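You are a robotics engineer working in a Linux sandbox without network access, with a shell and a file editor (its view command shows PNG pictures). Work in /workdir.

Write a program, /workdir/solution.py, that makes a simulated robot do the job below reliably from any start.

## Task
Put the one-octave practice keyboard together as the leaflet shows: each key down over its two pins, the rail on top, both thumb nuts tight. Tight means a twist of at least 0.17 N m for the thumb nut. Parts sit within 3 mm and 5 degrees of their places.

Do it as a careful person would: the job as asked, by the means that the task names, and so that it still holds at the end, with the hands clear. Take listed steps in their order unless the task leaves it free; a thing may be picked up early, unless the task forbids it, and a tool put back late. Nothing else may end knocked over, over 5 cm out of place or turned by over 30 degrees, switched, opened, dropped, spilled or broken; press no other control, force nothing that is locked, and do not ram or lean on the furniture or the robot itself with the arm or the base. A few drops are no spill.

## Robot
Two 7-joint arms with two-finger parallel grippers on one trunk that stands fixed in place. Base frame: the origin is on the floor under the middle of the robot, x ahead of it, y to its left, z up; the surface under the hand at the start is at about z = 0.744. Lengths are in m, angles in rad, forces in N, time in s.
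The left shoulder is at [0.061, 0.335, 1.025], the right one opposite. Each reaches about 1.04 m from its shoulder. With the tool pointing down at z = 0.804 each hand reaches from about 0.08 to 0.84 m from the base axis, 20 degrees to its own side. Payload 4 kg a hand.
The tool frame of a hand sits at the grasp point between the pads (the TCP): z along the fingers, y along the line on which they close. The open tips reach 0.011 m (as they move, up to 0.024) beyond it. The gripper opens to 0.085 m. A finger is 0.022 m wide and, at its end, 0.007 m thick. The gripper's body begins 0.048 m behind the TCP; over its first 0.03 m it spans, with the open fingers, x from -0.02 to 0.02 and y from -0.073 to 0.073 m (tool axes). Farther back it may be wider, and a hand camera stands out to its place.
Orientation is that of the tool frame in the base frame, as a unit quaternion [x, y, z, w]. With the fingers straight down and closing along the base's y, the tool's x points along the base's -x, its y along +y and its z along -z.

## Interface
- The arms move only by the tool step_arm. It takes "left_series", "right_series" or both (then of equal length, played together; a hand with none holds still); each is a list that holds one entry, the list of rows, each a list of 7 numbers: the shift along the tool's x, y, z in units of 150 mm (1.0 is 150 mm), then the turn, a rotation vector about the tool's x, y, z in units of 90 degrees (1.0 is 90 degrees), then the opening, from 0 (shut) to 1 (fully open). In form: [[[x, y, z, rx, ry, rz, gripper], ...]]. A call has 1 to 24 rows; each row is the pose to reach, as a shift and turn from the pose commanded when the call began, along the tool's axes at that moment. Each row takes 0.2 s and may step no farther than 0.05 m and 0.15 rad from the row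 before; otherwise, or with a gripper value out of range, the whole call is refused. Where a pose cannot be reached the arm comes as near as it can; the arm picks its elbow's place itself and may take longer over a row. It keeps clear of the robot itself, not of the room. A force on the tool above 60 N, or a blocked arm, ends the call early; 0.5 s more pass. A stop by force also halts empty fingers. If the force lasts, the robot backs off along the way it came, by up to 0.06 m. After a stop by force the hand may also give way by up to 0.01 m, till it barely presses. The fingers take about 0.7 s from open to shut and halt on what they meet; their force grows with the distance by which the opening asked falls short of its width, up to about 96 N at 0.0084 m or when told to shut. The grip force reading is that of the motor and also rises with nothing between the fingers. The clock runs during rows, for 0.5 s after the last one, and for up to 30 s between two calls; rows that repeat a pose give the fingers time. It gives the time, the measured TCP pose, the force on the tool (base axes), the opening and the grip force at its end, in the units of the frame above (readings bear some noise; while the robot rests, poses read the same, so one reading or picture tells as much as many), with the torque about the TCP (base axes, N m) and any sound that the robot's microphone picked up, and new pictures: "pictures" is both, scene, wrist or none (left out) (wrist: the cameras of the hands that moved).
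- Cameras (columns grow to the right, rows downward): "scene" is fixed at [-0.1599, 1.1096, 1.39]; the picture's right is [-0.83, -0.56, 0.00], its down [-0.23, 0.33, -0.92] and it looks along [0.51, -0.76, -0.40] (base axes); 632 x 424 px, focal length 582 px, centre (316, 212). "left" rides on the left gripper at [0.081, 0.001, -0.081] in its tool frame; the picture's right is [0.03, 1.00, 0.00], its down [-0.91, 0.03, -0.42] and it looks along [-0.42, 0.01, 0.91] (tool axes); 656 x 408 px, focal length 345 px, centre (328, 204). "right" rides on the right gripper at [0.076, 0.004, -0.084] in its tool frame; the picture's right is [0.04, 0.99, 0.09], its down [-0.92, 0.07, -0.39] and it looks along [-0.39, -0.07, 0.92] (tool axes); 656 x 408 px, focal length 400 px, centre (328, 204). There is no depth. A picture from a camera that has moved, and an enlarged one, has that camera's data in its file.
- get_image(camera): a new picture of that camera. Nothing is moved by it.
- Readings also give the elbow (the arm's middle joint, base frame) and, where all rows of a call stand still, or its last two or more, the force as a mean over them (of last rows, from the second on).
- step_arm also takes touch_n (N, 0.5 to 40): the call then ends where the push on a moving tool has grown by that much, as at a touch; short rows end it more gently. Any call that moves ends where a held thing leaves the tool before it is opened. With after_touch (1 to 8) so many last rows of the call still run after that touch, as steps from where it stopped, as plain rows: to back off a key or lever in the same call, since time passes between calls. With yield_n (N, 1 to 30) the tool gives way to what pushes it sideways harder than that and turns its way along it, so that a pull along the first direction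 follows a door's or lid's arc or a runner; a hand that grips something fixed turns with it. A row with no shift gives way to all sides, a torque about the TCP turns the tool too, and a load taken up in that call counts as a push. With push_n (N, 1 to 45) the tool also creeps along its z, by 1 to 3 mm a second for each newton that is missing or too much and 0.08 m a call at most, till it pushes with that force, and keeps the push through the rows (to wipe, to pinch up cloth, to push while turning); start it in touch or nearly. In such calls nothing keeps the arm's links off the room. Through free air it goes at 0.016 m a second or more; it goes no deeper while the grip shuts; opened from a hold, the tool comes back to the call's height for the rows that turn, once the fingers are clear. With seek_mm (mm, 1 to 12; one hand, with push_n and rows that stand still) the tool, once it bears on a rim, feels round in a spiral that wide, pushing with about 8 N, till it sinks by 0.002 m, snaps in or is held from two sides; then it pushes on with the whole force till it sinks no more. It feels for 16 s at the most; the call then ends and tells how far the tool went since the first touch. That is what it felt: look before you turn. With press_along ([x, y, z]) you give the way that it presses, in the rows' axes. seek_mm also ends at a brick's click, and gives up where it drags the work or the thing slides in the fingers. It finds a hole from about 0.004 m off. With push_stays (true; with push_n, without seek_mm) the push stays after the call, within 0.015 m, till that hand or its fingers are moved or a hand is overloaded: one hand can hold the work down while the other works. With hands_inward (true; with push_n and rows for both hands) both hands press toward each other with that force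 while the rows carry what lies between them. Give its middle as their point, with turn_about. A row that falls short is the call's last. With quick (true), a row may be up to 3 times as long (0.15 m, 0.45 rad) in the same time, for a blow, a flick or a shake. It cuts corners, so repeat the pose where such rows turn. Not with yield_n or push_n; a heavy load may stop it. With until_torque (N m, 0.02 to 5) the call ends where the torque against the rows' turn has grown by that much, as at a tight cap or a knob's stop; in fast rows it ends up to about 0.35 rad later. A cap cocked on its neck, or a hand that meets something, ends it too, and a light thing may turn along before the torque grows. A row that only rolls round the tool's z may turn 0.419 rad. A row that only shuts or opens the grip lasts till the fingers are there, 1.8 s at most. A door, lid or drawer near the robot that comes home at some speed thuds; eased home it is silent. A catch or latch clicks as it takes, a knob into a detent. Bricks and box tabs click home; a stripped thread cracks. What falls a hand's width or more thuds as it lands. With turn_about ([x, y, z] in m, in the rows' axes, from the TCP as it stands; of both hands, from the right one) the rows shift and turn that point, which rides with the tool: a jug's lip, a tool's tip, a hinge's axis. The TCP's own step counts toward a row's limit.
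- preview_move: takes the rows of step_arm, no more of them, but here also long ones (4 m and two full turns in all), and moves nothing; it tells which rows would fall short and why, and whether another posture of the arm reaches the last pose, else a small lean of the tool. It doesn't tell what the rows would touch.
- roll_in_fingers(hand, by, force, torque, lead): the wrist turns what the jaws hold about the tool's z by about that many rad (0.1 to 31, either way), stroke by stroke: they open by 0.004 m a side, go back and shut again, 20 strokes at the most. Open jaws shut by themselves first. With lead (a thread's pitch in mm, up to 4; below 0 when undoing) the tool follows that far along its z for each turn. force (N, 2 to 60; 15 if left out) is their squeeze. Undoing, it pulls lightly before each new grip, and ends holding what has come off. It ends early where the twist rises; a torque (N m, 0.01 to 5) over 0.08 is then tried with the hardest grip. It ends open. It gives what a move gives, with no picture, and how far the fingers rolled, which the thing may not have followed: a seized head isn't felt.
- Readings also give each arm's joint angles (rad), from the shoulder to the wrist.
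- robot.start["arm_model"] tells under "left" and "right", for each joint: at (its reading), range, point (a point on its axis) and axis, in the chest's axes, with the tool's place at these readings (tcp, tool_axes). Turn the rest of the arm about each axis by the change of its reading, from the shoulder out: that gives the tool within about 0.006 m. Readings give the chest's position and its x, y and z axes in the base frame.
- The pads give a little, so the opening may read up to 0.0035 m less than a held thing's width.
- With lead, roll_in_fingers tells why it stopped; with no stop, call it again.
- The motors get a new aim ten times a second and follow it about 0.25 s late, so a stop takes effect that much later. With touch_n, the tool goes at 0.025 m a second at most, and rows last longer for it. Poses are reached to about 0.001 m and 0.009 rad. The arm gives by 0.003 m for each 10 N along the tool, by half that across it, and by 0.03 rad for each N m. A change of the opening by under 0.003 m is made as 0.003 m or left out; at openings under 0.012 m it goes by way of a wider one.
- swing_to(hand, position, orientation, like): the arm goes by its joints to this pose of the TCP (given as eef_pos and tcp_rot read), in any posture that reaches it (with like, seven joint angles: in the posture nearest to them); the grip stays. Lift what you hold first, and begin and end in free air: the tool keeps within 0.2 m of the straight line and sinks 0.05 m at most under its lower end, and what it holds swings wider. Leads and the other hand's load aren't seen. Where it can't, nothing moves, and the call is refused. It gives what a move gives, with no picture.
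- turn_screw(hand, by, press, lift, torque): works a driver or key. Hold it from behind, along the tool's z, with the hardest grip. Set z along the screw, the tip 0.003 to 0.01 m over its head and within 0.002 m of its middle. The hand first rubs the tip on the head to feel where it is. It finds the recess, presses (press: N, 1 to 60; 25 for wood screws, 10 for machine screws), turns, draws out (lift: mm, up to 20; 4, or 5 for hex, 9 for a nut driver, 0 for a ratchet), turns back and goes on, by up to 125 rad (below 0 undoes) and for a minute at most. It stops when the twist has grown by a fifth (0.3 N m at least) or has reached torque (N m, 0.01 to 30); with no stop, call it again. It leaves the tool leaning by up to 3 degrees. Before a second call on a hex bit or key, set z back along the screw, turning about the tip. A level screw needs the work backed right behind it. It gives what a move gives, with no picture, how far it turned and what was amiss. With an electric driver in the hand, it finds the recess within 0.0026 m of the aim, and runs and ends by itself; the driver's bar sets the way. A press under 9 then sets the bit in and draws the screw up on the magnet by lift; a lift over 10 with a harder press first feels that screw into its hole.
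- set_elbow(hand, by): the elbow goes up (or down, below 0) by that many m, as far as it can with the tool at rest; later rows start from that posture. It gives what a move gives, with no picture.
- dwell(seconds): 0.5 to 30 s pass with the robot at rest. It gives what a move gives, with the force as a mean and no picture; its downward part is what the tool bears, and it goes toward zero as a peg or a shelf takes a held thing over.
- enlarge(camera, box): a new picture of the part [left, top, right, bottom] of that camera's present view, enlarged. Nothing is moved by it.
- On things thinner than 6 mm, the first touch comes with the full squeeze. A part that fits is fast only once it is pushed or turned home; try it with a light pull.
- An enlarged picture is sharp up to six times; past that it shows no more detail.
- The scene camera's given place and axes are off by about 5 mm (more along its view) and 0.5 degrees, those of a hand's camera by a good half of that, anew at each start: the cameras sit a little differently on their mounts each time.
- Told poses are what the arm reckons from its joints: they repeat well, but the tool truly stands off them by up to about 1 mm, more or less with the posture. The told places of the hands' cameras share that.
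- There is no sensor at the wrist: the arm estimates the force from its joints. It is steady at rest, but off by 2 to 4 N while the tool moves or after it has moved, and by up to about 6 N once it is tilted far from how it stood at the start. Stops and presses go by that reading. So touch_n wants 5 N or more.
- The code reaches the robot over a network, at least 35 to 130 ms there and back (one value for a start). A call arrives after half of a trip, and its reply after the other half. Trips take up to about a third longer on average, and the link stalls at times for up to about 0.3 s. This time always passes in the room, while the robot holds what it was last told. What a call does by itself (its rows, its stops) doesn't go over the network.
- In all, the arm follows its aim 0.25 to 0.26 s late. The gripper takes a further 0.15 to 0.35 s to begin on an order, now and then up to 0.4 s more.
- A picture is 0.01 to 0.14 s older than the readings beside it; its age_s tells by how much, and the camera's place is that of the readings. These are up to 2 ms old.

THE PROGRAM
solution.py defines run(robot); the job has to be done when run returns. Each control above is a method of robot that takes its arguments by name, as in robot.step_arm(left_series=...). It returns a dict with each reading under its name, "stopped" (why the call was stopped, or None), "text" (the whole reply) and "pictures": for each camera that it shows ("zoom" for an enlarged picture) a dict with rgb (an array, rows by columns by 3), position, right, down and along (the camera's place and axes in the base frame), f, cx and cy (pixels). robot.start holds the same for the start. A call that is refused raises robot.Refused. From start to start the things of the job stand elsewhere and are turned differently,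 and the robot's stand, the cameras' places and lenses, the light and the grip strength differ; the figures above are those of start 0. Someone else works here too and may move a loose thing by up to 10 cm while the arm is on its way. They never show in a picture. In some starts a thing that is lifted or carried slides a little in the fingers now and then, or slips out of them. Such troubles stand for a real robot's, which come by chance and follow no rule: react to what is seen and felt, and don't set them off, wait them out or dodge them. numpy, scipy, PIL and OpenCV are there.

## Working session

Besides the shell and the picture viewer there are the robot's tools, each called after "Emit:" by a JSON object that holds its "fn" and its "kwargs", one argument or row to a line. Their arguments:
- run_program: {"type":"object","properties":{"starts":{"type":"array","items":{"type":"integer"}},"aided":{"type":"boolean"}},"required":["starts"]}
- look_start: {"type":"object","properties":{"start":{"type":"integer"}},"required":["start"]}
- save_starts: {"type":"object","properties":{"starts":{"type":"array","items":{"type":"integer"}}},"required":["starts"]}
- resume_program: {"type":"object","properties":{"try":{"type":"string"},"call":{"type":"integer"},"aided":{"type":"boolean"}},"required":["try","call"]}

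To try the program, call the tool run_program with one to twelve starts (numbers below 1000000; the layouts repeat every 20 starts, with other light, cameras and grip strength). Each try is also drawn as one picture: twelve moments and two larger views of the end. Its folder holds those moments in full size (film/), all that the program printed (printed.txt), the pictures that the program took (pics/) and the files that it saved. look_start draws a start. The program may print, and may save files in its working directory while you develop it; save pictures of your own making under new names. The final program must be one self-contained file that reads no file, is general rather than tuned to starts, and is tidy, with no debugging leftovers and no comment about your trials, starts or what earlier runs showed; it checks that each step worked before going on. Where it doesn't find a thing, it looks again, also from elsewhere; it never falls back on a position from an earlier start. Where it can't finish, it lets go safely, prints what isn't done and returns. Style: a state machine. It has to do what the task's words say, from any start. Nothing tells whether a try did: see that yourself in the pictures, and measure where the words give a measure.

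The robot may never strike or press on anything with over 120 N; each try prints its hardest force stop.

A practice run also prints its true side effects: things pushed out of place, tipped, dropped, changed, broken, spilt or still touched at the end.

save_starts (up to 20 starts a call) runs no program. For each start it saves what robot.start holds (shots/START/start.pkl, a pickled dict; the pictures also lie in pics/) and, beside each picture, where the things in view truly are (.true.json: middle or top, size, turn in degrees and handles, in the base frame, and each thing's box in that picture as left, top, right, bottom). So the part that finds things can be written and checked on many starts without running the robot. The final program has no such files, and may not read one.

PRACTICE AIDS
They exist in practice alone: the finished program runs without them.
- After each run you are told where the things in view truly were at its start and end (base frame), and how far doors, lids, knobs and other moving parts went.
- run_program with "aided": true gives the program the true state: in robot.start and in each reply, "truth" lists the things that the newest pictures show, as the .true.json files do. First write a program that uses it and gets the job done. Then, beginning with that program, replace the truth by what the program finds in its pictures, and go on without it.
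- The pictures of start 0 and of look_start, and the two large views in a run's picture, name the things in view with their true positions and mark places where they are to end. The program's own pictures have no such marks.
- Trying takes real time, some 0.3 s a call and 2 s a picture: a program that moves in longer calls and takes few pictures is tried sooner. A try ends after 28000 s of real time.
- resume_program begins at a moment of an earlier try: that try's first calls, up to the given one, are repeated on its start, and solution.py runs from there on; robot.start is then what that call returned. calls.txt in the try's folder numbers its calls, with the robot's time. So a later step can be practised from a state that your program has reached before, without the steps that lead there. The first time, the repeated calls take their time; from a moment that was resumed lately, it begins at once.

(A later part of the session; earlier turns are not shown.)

Emit:
{"fn": "run_program", "kwargs": {
  "starts": [3,5,9,13,14,15,18,42]
}}

```text
start 3: the program ran to its end; ended at 1194 s after 463 calls; force stops 0; side effects: none; picture: runs/020_start3/film.png
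truly, at the start (base frame, m): keyboard frame middle [0.43, 0.097, 0.771], turned -94.0 degrees; white key middle [0.532, 0.56, 0.748], turned -94.0 degrees; white key middle [0.443, 0.44, 0.763], turned -89.0 degrees; white key middle [0.447, 0.241, 0.763], turned 97.0 degrees; white key middle [0.454, 0.289, 0.763], turned -90.0 degrees; white key middle [0.439, 0.482, 0.763], turned 95.0 degrees; white key middle [0.454, 0.376, 0.763], turned 90.0 degrees; white key middle [0.454, 0.332, 0.763], turned 90.0 degrees; black key middle [0.456, -0.087, 0.764], turned 95.0 degrees; black key middle [0.46, -0.129, 0.764], turned 95.0 degrees; black key middle [0.457, -0.257, 0.764], turned -80.0 degrees; black key middle [0.466, -0.212, 0.764], turned 95.0 degrees; black key middle [0.441, -0.313, 0.761], turned 112.0 degrees; key rail middle [0.369, -0.182, 0.759], turned 2.0 degrees; thumb nut middle [0.377, -0.391, 0.743], turned 78.0 degrees; thumb nut middle [0.539, -0.339, 0.75], turned -99.0 degrees
truly, at the end (base frame, m): keyboard frame middle [0.428, 0.1, 0.771], turned -95.0 degrees; white key middle [0.439, 0.167, 0.773], turned -95.0 degrees; white key middle [0.436, 0.144, 0.773], turned -95.0 degrees; white key middle [0.434, 0.122, 0.773], turned -95.0 degrees; white key middle [0.432, 0.1, 0.773], turned -95.0 degrees; white key middle [0.429, 0.078, 0.773], turned -95.0 degrees; white key middle [0.428, 0.055, 0.773], turned -95.0 degrees; white key middle [0.426, 0.033, 0.773], turned -95.0 degrees; black key middle [0.456, 0.129, 0.774], turned -95.0 degrees; black key middle [0.459, 0.156, 0.774], turned -95.0 degrees; black key middle [0.453, 0.09, 0.774], turned -95.0 degrees; black key middle [0.45, 0.064, 0.774], turned -95.0 degrees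; black key middle [0.448, 0.039, 0.774], turned -95.0 degrees; key rail middle [0.426, 0.1, 0.786], turned 85.0 degrees; thumb nut middle [0.434, 0.19, 0.802], turned -3.0 degrees; thumb nut middle [0.417, 0.011, 0.802], turned -177.0 degrees
right thumb nut, SEAT: the part does not show in the fingers
DONE 15 pics 99 real 1873 cpu 50

start 5: the program ran to its end; ended at 1199 s after 429 calls; force stops 0; side effects: none; picture: runs/020_start5/film.png
truly, at the start (base frame, m): keyboard frame middle [0.478, 0.184, 0.771], turned -68.0 degrees; white key middle [0.315, 0.647, 0.748], turned -90.0 degrees; white key middle [0.42, 0.314, 0.758], turned -60.0 degrees; white key middle [0.426, 0.426, 0.763], turned 107.0 degrees; white key middle [0.399, 0.503, 0.763], turned -78.0 degrees; white key middle [0.427, 0.377, 0.763], turned -78.0 degrees; white key middle [0.39, 0.545, 0.763], turned -78.0 degrees; white key middle [0.413, 0.474, 0.763], turned 104.0 degrees; black key middle [0.471, 0.056, 0.742], turned 116.0 degrees; black key middle [0.542, 0.04, 0.764], turned 122.0 degrees; black key middle [0.53, -0.037, 0.764], turned 106.0 degrees; black key middle [0.546, -0.098, 0.764], turned 103.0 degrees; black key middle [0.546, -0.139, 0.764], turned 109.0 degrees; key rail middle [0.563, -0.189, 0.759], turned -152.0 degrees; thumb nut middle [0.677, -0.315, 0.743], turned -63.0 degrees; thumb nut middle [0.609, -0.273, 0.743], turned 131.0 degrees
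truly, at the end (base frame, m): keyboard frame middle [0.478, 0.182, 0.771], turned -67.0 degrees; white key middle [0.456, 0.244, 0.773], turned -67.0 degrees; white key middle [0.465, 0.224, 0.773], turned -67.0 degrees; white key middle [0.474, 0.204, 0.773], turned -67.0 degrees; white key middle [0.481, 0.184, 0.773], turned -67.0 degrees; white key middle [0.489, 0.164, 0.773], turned -67.0 degrees; white key middle [0.499, 0.143, 0.773], turned -67.0 degrees; white key middle [0.507, 0.123, 0.773], turned -67.0 degrees; black key middle [0.524, 0.138, 0.773], turned -67.0 degrees; black key middle [0.514, 0.162, 0.773], turned -67.0 degrees; black key middle [0.49, 0.221, 0.773], turned -67.0 degrees; black key middle [0.48, 0.244, 0.773], turned -67.0 degrees; black key middle [0.505, 0.185, 0.773], turned -67.0 degrees; key rail middle [0.476, 0.182, 0.786], turned -67.0 degrees; thumb nut middle [0.442, 0.262, 0.801], turned 73.0 degrees; thumb nut middle [0.51, 0.1, 0.801], turned -128.0 degrees
DONE 15 pics 95 real 1861 cpu 47

start 9: the program ran to its end; ended at 1197 s after 456 calls; force stops 0; side effects: none; picture: runs/020_start9/film.png
truly, at the start (base frame, m): keyboard frame middle [0.586, 0.049, 0.783], turned -74.0 degrees; white key middle [0.586, 0.223, 0.775], turned -67.0 degrees; white key middle [0.507, 0.387, 0.775], turned -67.0 degrees; white key middle [0.527, 0.355, 0.775], turned 114.0 degrees; white key middle [0.563, 0.258, 0.775], turned -75.0 degrees; white key middle [0.559, 0.301, 0.775], turned 102.0 degrees; white key middle [0.498, 0.43, 0.775], turned 108.0 degrees; white key middle [0.487, 0.479, 0.775], turned -72.0 degrees; black key middle [0.635, -0.322, 0.776], turned -85.0 degrees; black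 key middle [0.638, -0.155, 0.776], turned 102.0 degrees; black key middle [0.621, -0.205, 0.776], turned -91.0 degrees; black key middle [0.661, -0.243, 0.776], turned -84.0 degrees; black key middle [0.661, -0.282, 0.776], turned 94.0 degrees; key rail middle [0.589, -0.132, 0.771], turned -165.0 degrees; thumb nut middle [0.629, -0.477, 0.755], turned 169.0 degrees; thumb nut middle [0.724, -0.36, 0.762], turned -39.0 degrees
truly, at the end (base frame, m): keyboard frame middle [0.586, 0.049, 0.783], turned -74.0 degrees; white key middle [0.57, 0.115, 0.785], turned -74.0 degrees; white key middle [0.576, 0.094, 0.785], turned -74.0 degrees; white key middle [0.583, 0.071, 0.785], turned -74.0 degrees; white key middle [0.59, 0.05, 0.785], turned -74.0 degrees; white key middle [0.596, 0.028, 0.785], turned -74.0 degrees; white key middle [0.602, 0.007, 0.785], turned -74.0 degrees; white key middle [0.609, -0.015, 0.785], turned -74.0 degrees; black key middle [0.628, -0.001, 0.786], turned -74.0 degrees; black key middle [0.614, 0.049, 0.786], turned -74.0 degrees; black key middle [0.602, 0.086, 0.786], turned -73.0 degrees; black key middle [0.595, 0.113, 0.786], turned -74.0 degrees; black key middle [0.621, 0.024, 0.786], turned -74.0 degrees; key rail middle [0.584, 0.048, 0.798], turned 106.0 degrees; thumb nut middle [0.558, 0.136, 0.814], turned -26.0 degrees; white key board middle [0.533, 0.347, 0.755], turned -67.0 degrees
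black key left of G, TAKE: the part slipped out of the fingers
right thumb nut, TAKE: the fingers met something on their way to the part
right thumb nut, SEAT: the part does not show in the fingers
DONE 15 pics 106 real 1782 cpu 40

start 13: the program ran to its end; ended at 1258 s after 438 calls; force stops 0; side effects: none; picture: runs/020_start13/film.png
truly, at the start (base frame, m): keyboard frame middle [0.567, 0.094, 0.787], turned -82.0 degrees; white key middle [0.506, 0.591, 0.761], turned 13.0 degrees; white key middle [0.488, 0.457, 0.779], turned 93.0 degrees; white key middle [0.507, 0.351, 0.779], turned 97.0 degrees; white key middle [0.486, 0.501, 0.779], turned 93.0 degrees; white key middle [0.499, 0.303, 0.779], turned 95.0 degrees; white key middle [0.491, 0.408, 0.779], turned 93.0 degrees; white key middle [0.499, 0.268, 0.779], turned -84.0 degrees; black key middle [0.568, -0.041, 0.78], turned 104.0 degrees; black key middle [0.583, -0.11, 0.78], turned 92.0 degrees; black key middle [0.591, -0.267, 0.78], turned 104.0 degrees; black key middle [0.593, -0.193, 0.78], turned 105.0 degrees; black key middle [0.572, -0.238, 0.78], turned 104.0 degrees; key rail middle [0.572, -0.141, 0.775], turned -179.0 degrees; thumb nut middle [0.46, -0.409, 0.757], turned 23.0 degrees; thumb nut middle [0.671, -0.364, 0.757], turned 36.0 degrees
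truly, at the end (base frame, m): keyboard frame middle [0.566, 0.093, 0.787], turned -82.0 degrees; white key middle [0.561, 0.163, 0.789], turned -82.0 degrees; white key middle [0.563, 0.139, 0.789], turned -82.0 degrees; white key middle [0.568, 0.117, 0.789], turned -82.0 degrees; white key middle [0.57, 0.094, 0.789], turned -82.0 degrees; white key middle [0.574, 0.071, 0.789], turned -82.0 degrees; white key middle [0.577, 0.047, 0.789], turned -82.0 degrees; white key middle [0.581, 0.025, 0.789], turned -82.0 degrees; black key middle [0.586, 0.157, 0.79], turned -82.0 degrees; black key middle [0.602, 0.036, 0.79], turned -82.0 degrees; black key middle [0.598, 0.063, 0.79], turned -82.0 degrees; black key middle [0.589, 0.129, 0.79], turned -82.0 degrees; black key middle [0.594, 0.088, 0.79], turned -82.0 degrees; key rail middle [0.564, 0.092, 0.802], turned 98.0 degrees; thumb nut middle [0.551, 0.185, 0.819], turned -8.0 degrees; thumb nut middle [0.577, 0.001, 0.819], turned 1.0 degrees
DONE 15 pics 98 real 1928 cpu 56

start 14: the program ran to its end; ended at 1148 s after 434 calls; force stops 0; side effects: none; picture: runs/020_start14/film.png
truly, at the start (base frame, m): keyboard frame middle [0.54, 0.053, 0.774], turned -82.0 degrees; white key middle [0.433, 0.537, 0.753], turned 91.0 degrees; white key middle [0.45, 0.464, 0.767], turned -84.0 degrees; white key middle [0.5, 0.213, 0.764], turned 88.0 degrees; white key middle [0.486, 0.405, 0.767], turned 98.0 degrees; white key middle [0.488, 0.319, 0.767], turned 95.0 degrees; white key middle [0.482, 0.36, 0.767], turned -82.0 degrees; white key middle [0.501, 0.28, 0.767], turned 93.0 degrees; black key middle [0.597, -0.079, 0.768], turned 106.0 degrees; black key middle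 [0.622, -0.118, 0.768], turned 104.0 degrees; black key middle [0.598, -0.167, 0.768], turned -74.0 degrees; black key middle [0.621, -0.203, 0.768], turned 112.0 degrees; black key middle [0.629, -0.3, 0.768], turned -80.0 degrees; key rail middle [0.617, -0.267, 0.763], turned -172.0 degrees; thumb nut middle [0.884, -0.324, 0.746], turned -77.0 degrees; thumb nut middle [0.679, -0.34, 0.754], turned 77.0 degrees
truly, at the end (base frame, m): keyboard frame middle [0.54, 0.053, 0.774], turned -82.0 degrees; white key middle [0.535, 0.121, 0.776], turned -82.0 degrees; white key middle [0.537, 0.099, 0.776], turned -82.0 degrees; white key middle [0.541, 0.076, 0.776], turned -82.0 degrees; white key middle [0.544, 0.054, 0.776], turned -82.0 degrees; white key middle [0.546, 0.031, 0.776], turned -82.0 degrees; white key middle [0.551, 0.009, 0.776], turned -82.0 degrees; white key middle [0.554, -0.014, 0.776], turned -81.0 degrees; black key middle [0.558, 0.115, 0.777], turned -82.0 degrees; black key middle [0.561, 0.088, 0.777], turned -81.0 degrees; black key middle [0.571, 0.023, 0.777], turned -82.0 degrees; black key middle [0.567, 0.049, 0.777], turned -82.0 degrees; black key middle [0.575, -0.002, 0.777], turned -82.0 degrees; key rail middle [0.538, 0.053, 0.79], turned 98.0 degrees; thumb nut middle [0.525, 0.143, 0.806], turned -2.0 degrees; thumb nut middle [0.551, -0.038, 0.806], turned 147.0 degrees
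DONE 15 pics 102 real 1800 cpu 73

start 15: the program ran to its end; ended at 1286 s after 487 calls; force stops 0; side effects: none; picture: runs/020_start15/film.png
truly, at the start (base frame, m): keyboard frame middle [0.621, 0.076, 0.767], turned -105.0 degrees; white key middle [0.674, 0.421, 0.759], turned 78.0 degrees; white key middle [0.627, 0.229, 0.759], turned 78.0 degrees; white key middle [0.619, 0.274, 0.759], turned 81.0 degrees; white key middle [0.674, 0.453, 0.759], turned -100.0 degrees; white key middle [0.689, 0.508, 0.759], turned 81.0 degrees; white key middle [0.644, 0.372, 0.759], turned 80.0 degrees; white key middle [0.649, 0.326, 0.759], turned 75.0 degrees; black key middle [0.604, -0.131, 0.76], turned 69.0 degrees; black key middle [0.508, -0.318, 0.76], turned 70.0 degrees; black key middle [0.572, -0.212, 0.76], turned 69.0 degrees; black key middle [0.568, -0.251, 0.76], turned 65.0 degrees; black key middle [0.526, -0.282, 0.76], turned 69.0 degrees; key rail middle [0.593, -0.157, 0.755], turned 157.0 degrees; thumb nut middle [0.715, -0.092, 0.738], turned -98.0 degrees; thumb nut middle [0.519, -0.39, 0.746], turned -72.0 degrees
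truly, at the end (base frame, m): keyboard frame middle [0.617, 0.077, 0.767], turned -104.0 degrees; white key middle [0.638, 0.143, 0.769], turned -104.0 degrees; white key middle [0.632, 0.121, 0.769], turned -104.0 degrees; white key middle [0.627, 0.098, 0.769], turned -104.0 degrees; white key middle [0.621, 0.076, 0.769], turned -104.0 degrees; white key middle [0.615, 0.053, 0.769], turned -104.0 degrees; white key middle [0.61, 0.03, 0.769], turned -104.0 degrees; white key middle [0.604, 0.007, 0.769], turned -104.0 degrees; black key middle [0.629, 0.01, 0.77], turned -104.0 degrees; black key middle [0.652, 0.102, 0.77], turned -104.0 degrees; black key middle [0.657, 0.129, 0.77], turned -104.0 degrees; black key middle [0.641, 0.062, 0.77], turned -104.0 degrees; black key middle [0.636, 0.036, 0.77], turned -104.0 degrees; key rail middle [0.615, 0.077, 0.783], turned 76.0 degrees; thumb nut middle [0.637, 0.168, 0.799], turned 84.0 degrees; orange t-shirt middle [0.55, -0.607, 0.765], its own corners (two of the hem, then the upper outer ends) [[0.504, -0.603, 0.733], [0.543, -0.618, 0.731], [0.581, -0.687, 0.731], [0.551, -0.503, 0.731]], the middle of its top edge [0.605, -0.604, 0.737], 20% lying open
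key C, TAKE: the part slipped out of the fingers
key F, SEAT: the part slipped out of the fingers
DONE 15 pics 113 real 1956 cpu 141

start 18: the program ran to its end; ended at 1114 s after 415 calls; force stops 0; side effects: none; picture: runs/020_start18/film.png
truly, at the start (base frame, m): keyboard frame middle [0.499, 0.047, 0.777], turned -100.0 degrees; white key middle [0.554, 0.516, 0.762], turned -77.0 degrees; white key middle [0.505, 0.398, 0.769], turned -102.0 degrees; white key middle [0.472, 0.212, 0.769], turned 75.0 degrees; white key middle [0.505, 0.453, 0.769], turned -98.0 degrees; white key middle [0.462, 0.267, 0.769], turned 78.0 degrees; white key middle [0.498, 0.356, 0.769], turned 80.0 degrees; white key middle [0.47, 0.314, 0.769], turned -98.0 degrees; black key middle [0.446, -0.145, 0.77], turned 81.0 degrees; black key middle [0.513, -0.09, 0.755], turned 84.0 degrees; black key middle [0.412, -0.338, 0.77], turned -94.0 degrees; black key middle [0.438, -0.249, 0.77], turned 92.0 degrees; black key middle [0.449, -0.31, 0.77], turned 87.0 degrees; key rail middle [0.438, -0.213, 0.765], turned 5.0 degrees; thumb nut middle [0.452, -0.425, 0.756], turned 19.0 degrees; black key board middle [0.428, -0.269, 0.749], turned -93.0 degrees
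truly, at the end (base frame, m): keyboard frame middle [0.498, 0.048, 0.777], turned -100.0 degrees; white key middle [0.515, 0.116, 0.779], turned -100.0 degrees; white key middle [0.51, 0.093, 0.779], turned -101.0 degrees; white key middle [0.506, 0.07, 0.779], turned -100.0 degrees; white key middle [0.502, 0.047, 0.779], turned -100.0 degrees; white key middle [0.499, 0.024, 0.779], turned -100.0 degrees; white key middle [0.494, 0.001, 0.779], turned -100.0 degrees; white key middle [0.49, -0.022, 0.779], turned -100.0 degrees; black key middle [0.535, 0.102, 0.78], turned -100.0 degrees; black key middle [0.514, -0.018, 0.78], turned -100.0 degrees; black key middle [0.519, 0.009, 0.78], turned -100.0 degrees; black key middle [0.53, 0.075, 0.78], turned -100.0 degrees; black key middle [0.523, 0.035, 0.78], turned -100.0 degrees; key rail middle [0.496, 0.047, 0.793], turned 80.0 degrees; thumb nut middle [0.48, -0.044, 0.809], turned 125.0 degrees; thumb nut middle [0.513, 0.14, 0.809], turned 171.0 degrees
key F, TAKE: the part slipped out of the fingers
DONE 15 pics 97 real 1758 cpu 52

start 42: the program ran to its end; ended at 1456 s after 526 calls; force stops 0; side effects: none; picture: runs/020_start42/film.png
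truly, at the start (base frame, m): keyboard frame middle [0.521, 0.029, 0.781], turned -88.0 degrees; white key middle [0.554, 0.519, 0.758], turned 99.0 degrees; white key middle [0.433, 0.273, 0.774], turned 94.0 degrees; white key middle [0.477, 0.193, 0.774], turned -85.0 degrees; white key middle [0.467, 0.229, 0.774], turned -92.0 degrees; white key middle [0.466, 0.369, 0.774], turned -86.0 degrees; white key middle [0.466, 0.408, 0.774], turned -89.0 degrees; white key middle [0.467, 0.322, 0.774], turned -92.0 degrees; black key middle [0.463, -0.09, 0.758], turned 95.0 degrees; black key middle [0.503, -0.177, 0.775], turned 97.0 degrees; black key middle [0.519, -0.354, 0.775], turned -75.0 degrees; black key middle [0.509, -0.253, 0.775], turned -85.0 degrees; black key middle [0.517, -0.313, 0.775], turned 100.0 degrees; key rail middle [0.526, -0.208, 0.768], turned 9.0 degrees; thumb nut middle [0.377, -0.416, 0.761], turned 14.0 degrees; thumb nut middle [0.632, -0.385, 0.761], turned 160.0 degrees
truly, at the end (base frame, m): keyboard frame middle [0.504, 0.048, 0.781], turned -96.0 degrees; white key middle [0.515, 0.115, 0.783], turned -96.0 degrees; white key middle [0.512, 0.093, 0.783], turned -96.0 degrees; white key middle [0.51, 0.07, 0.783], turned -96.0 degrees; white key middle [0.509, 0.047, 0.783], turned -96.0 degrees; white key middle [0.506, 0.025, 0.783], turned -96.0 degrees; white key middle [0.503, 0.002, 0.783], turned -96.0 degrees; white key middle [0.501, -0.02, 0.783], turned -96.0 degrees; black key middle [0.524, -0.014, 0.784], turned -96.0 degrees; black key middle [0.534, 0.077, 0.784], turned -96.0 degrees; black key middle [0.527, 0.011, 0.784], turned -96.0 degrees; black key middle [0.536, 0.104, 0.784], turned -96.0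 degrees; black key middle [0.53, 0.037, 0.784], turned -96.0 degrees; key rail middle [0.502, 0.049, 0.797], turned 84.0 degrees; thumb nut middle [0.511, 0.139, 0.813], turned -177.0 degrees; yellow napkin middle [0.59, 0.695, 0.761], its own corners [[0.469, 0.723, 0.75], [0.517, 0.642, 0.746], [0.66, 0.607, 0.749], [0.614, 0.756, 0.75]], 33% lying open
key F, TAKE: the part slipped out of the fingers
key A, SEAT: the part does not show in the fingers
key A, SET_DOWN: the part slipped out of the fingers
key A, HAND_OVER: the fingers did not close on the part
DONE 15 pics 114 real 2105 cpu 98
```

```bash
cd /workdir && ls runs | tail -20 && wc -l src/*.py dev/*.py
```

```text
011_start11
012_start11
013_start11
014_start11
015_start11
016_start11
016_start12
016_start2
016_start6
017_start2
018_start2
019_start11
020_start13
020_start14
020_start15
020_start18
020_start3
020_start42
020_start5
020_start9
    81 src/00_head.py
   231 src/10_shapes.py
   242 src/20_view.py
   152 src/25_find.py
   146 src/30_hand.py
   152 src/40_grips.py
   474 src/50_job.py
    48 dev/ba0.py
    66 dev/base0.py
    10 dev/crop.py
     4 dev/data.py
    77 dev/debug.py
    99 dev/exp1.py
    26 dev/exp2.py
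     9 dev/exp3.py
    12 dev/exp4.py
    14 dev/exp5.py
    33 dev/exp6.py
     2 dev/final.py
   151 dev/fit0.py
    16 dev/geo0.py
    14 dev/lay.py
    51 dev/lib.py
    15 dev/mont.py
     6 dev/show.py
    41 dev/survey_run.py
    11 dev/t_cal.py
    15 dev/t_close.py
    20 dev/t_col.py
    17 dev/t_find.py
    42 dev/t_lab.py
    24 dev/t_mat.py
    12 dev/t_nut.py
    21 dev/t_plan.py
    32 dev/t_w.py
     6 dev/t_x.py
  2372 total
```

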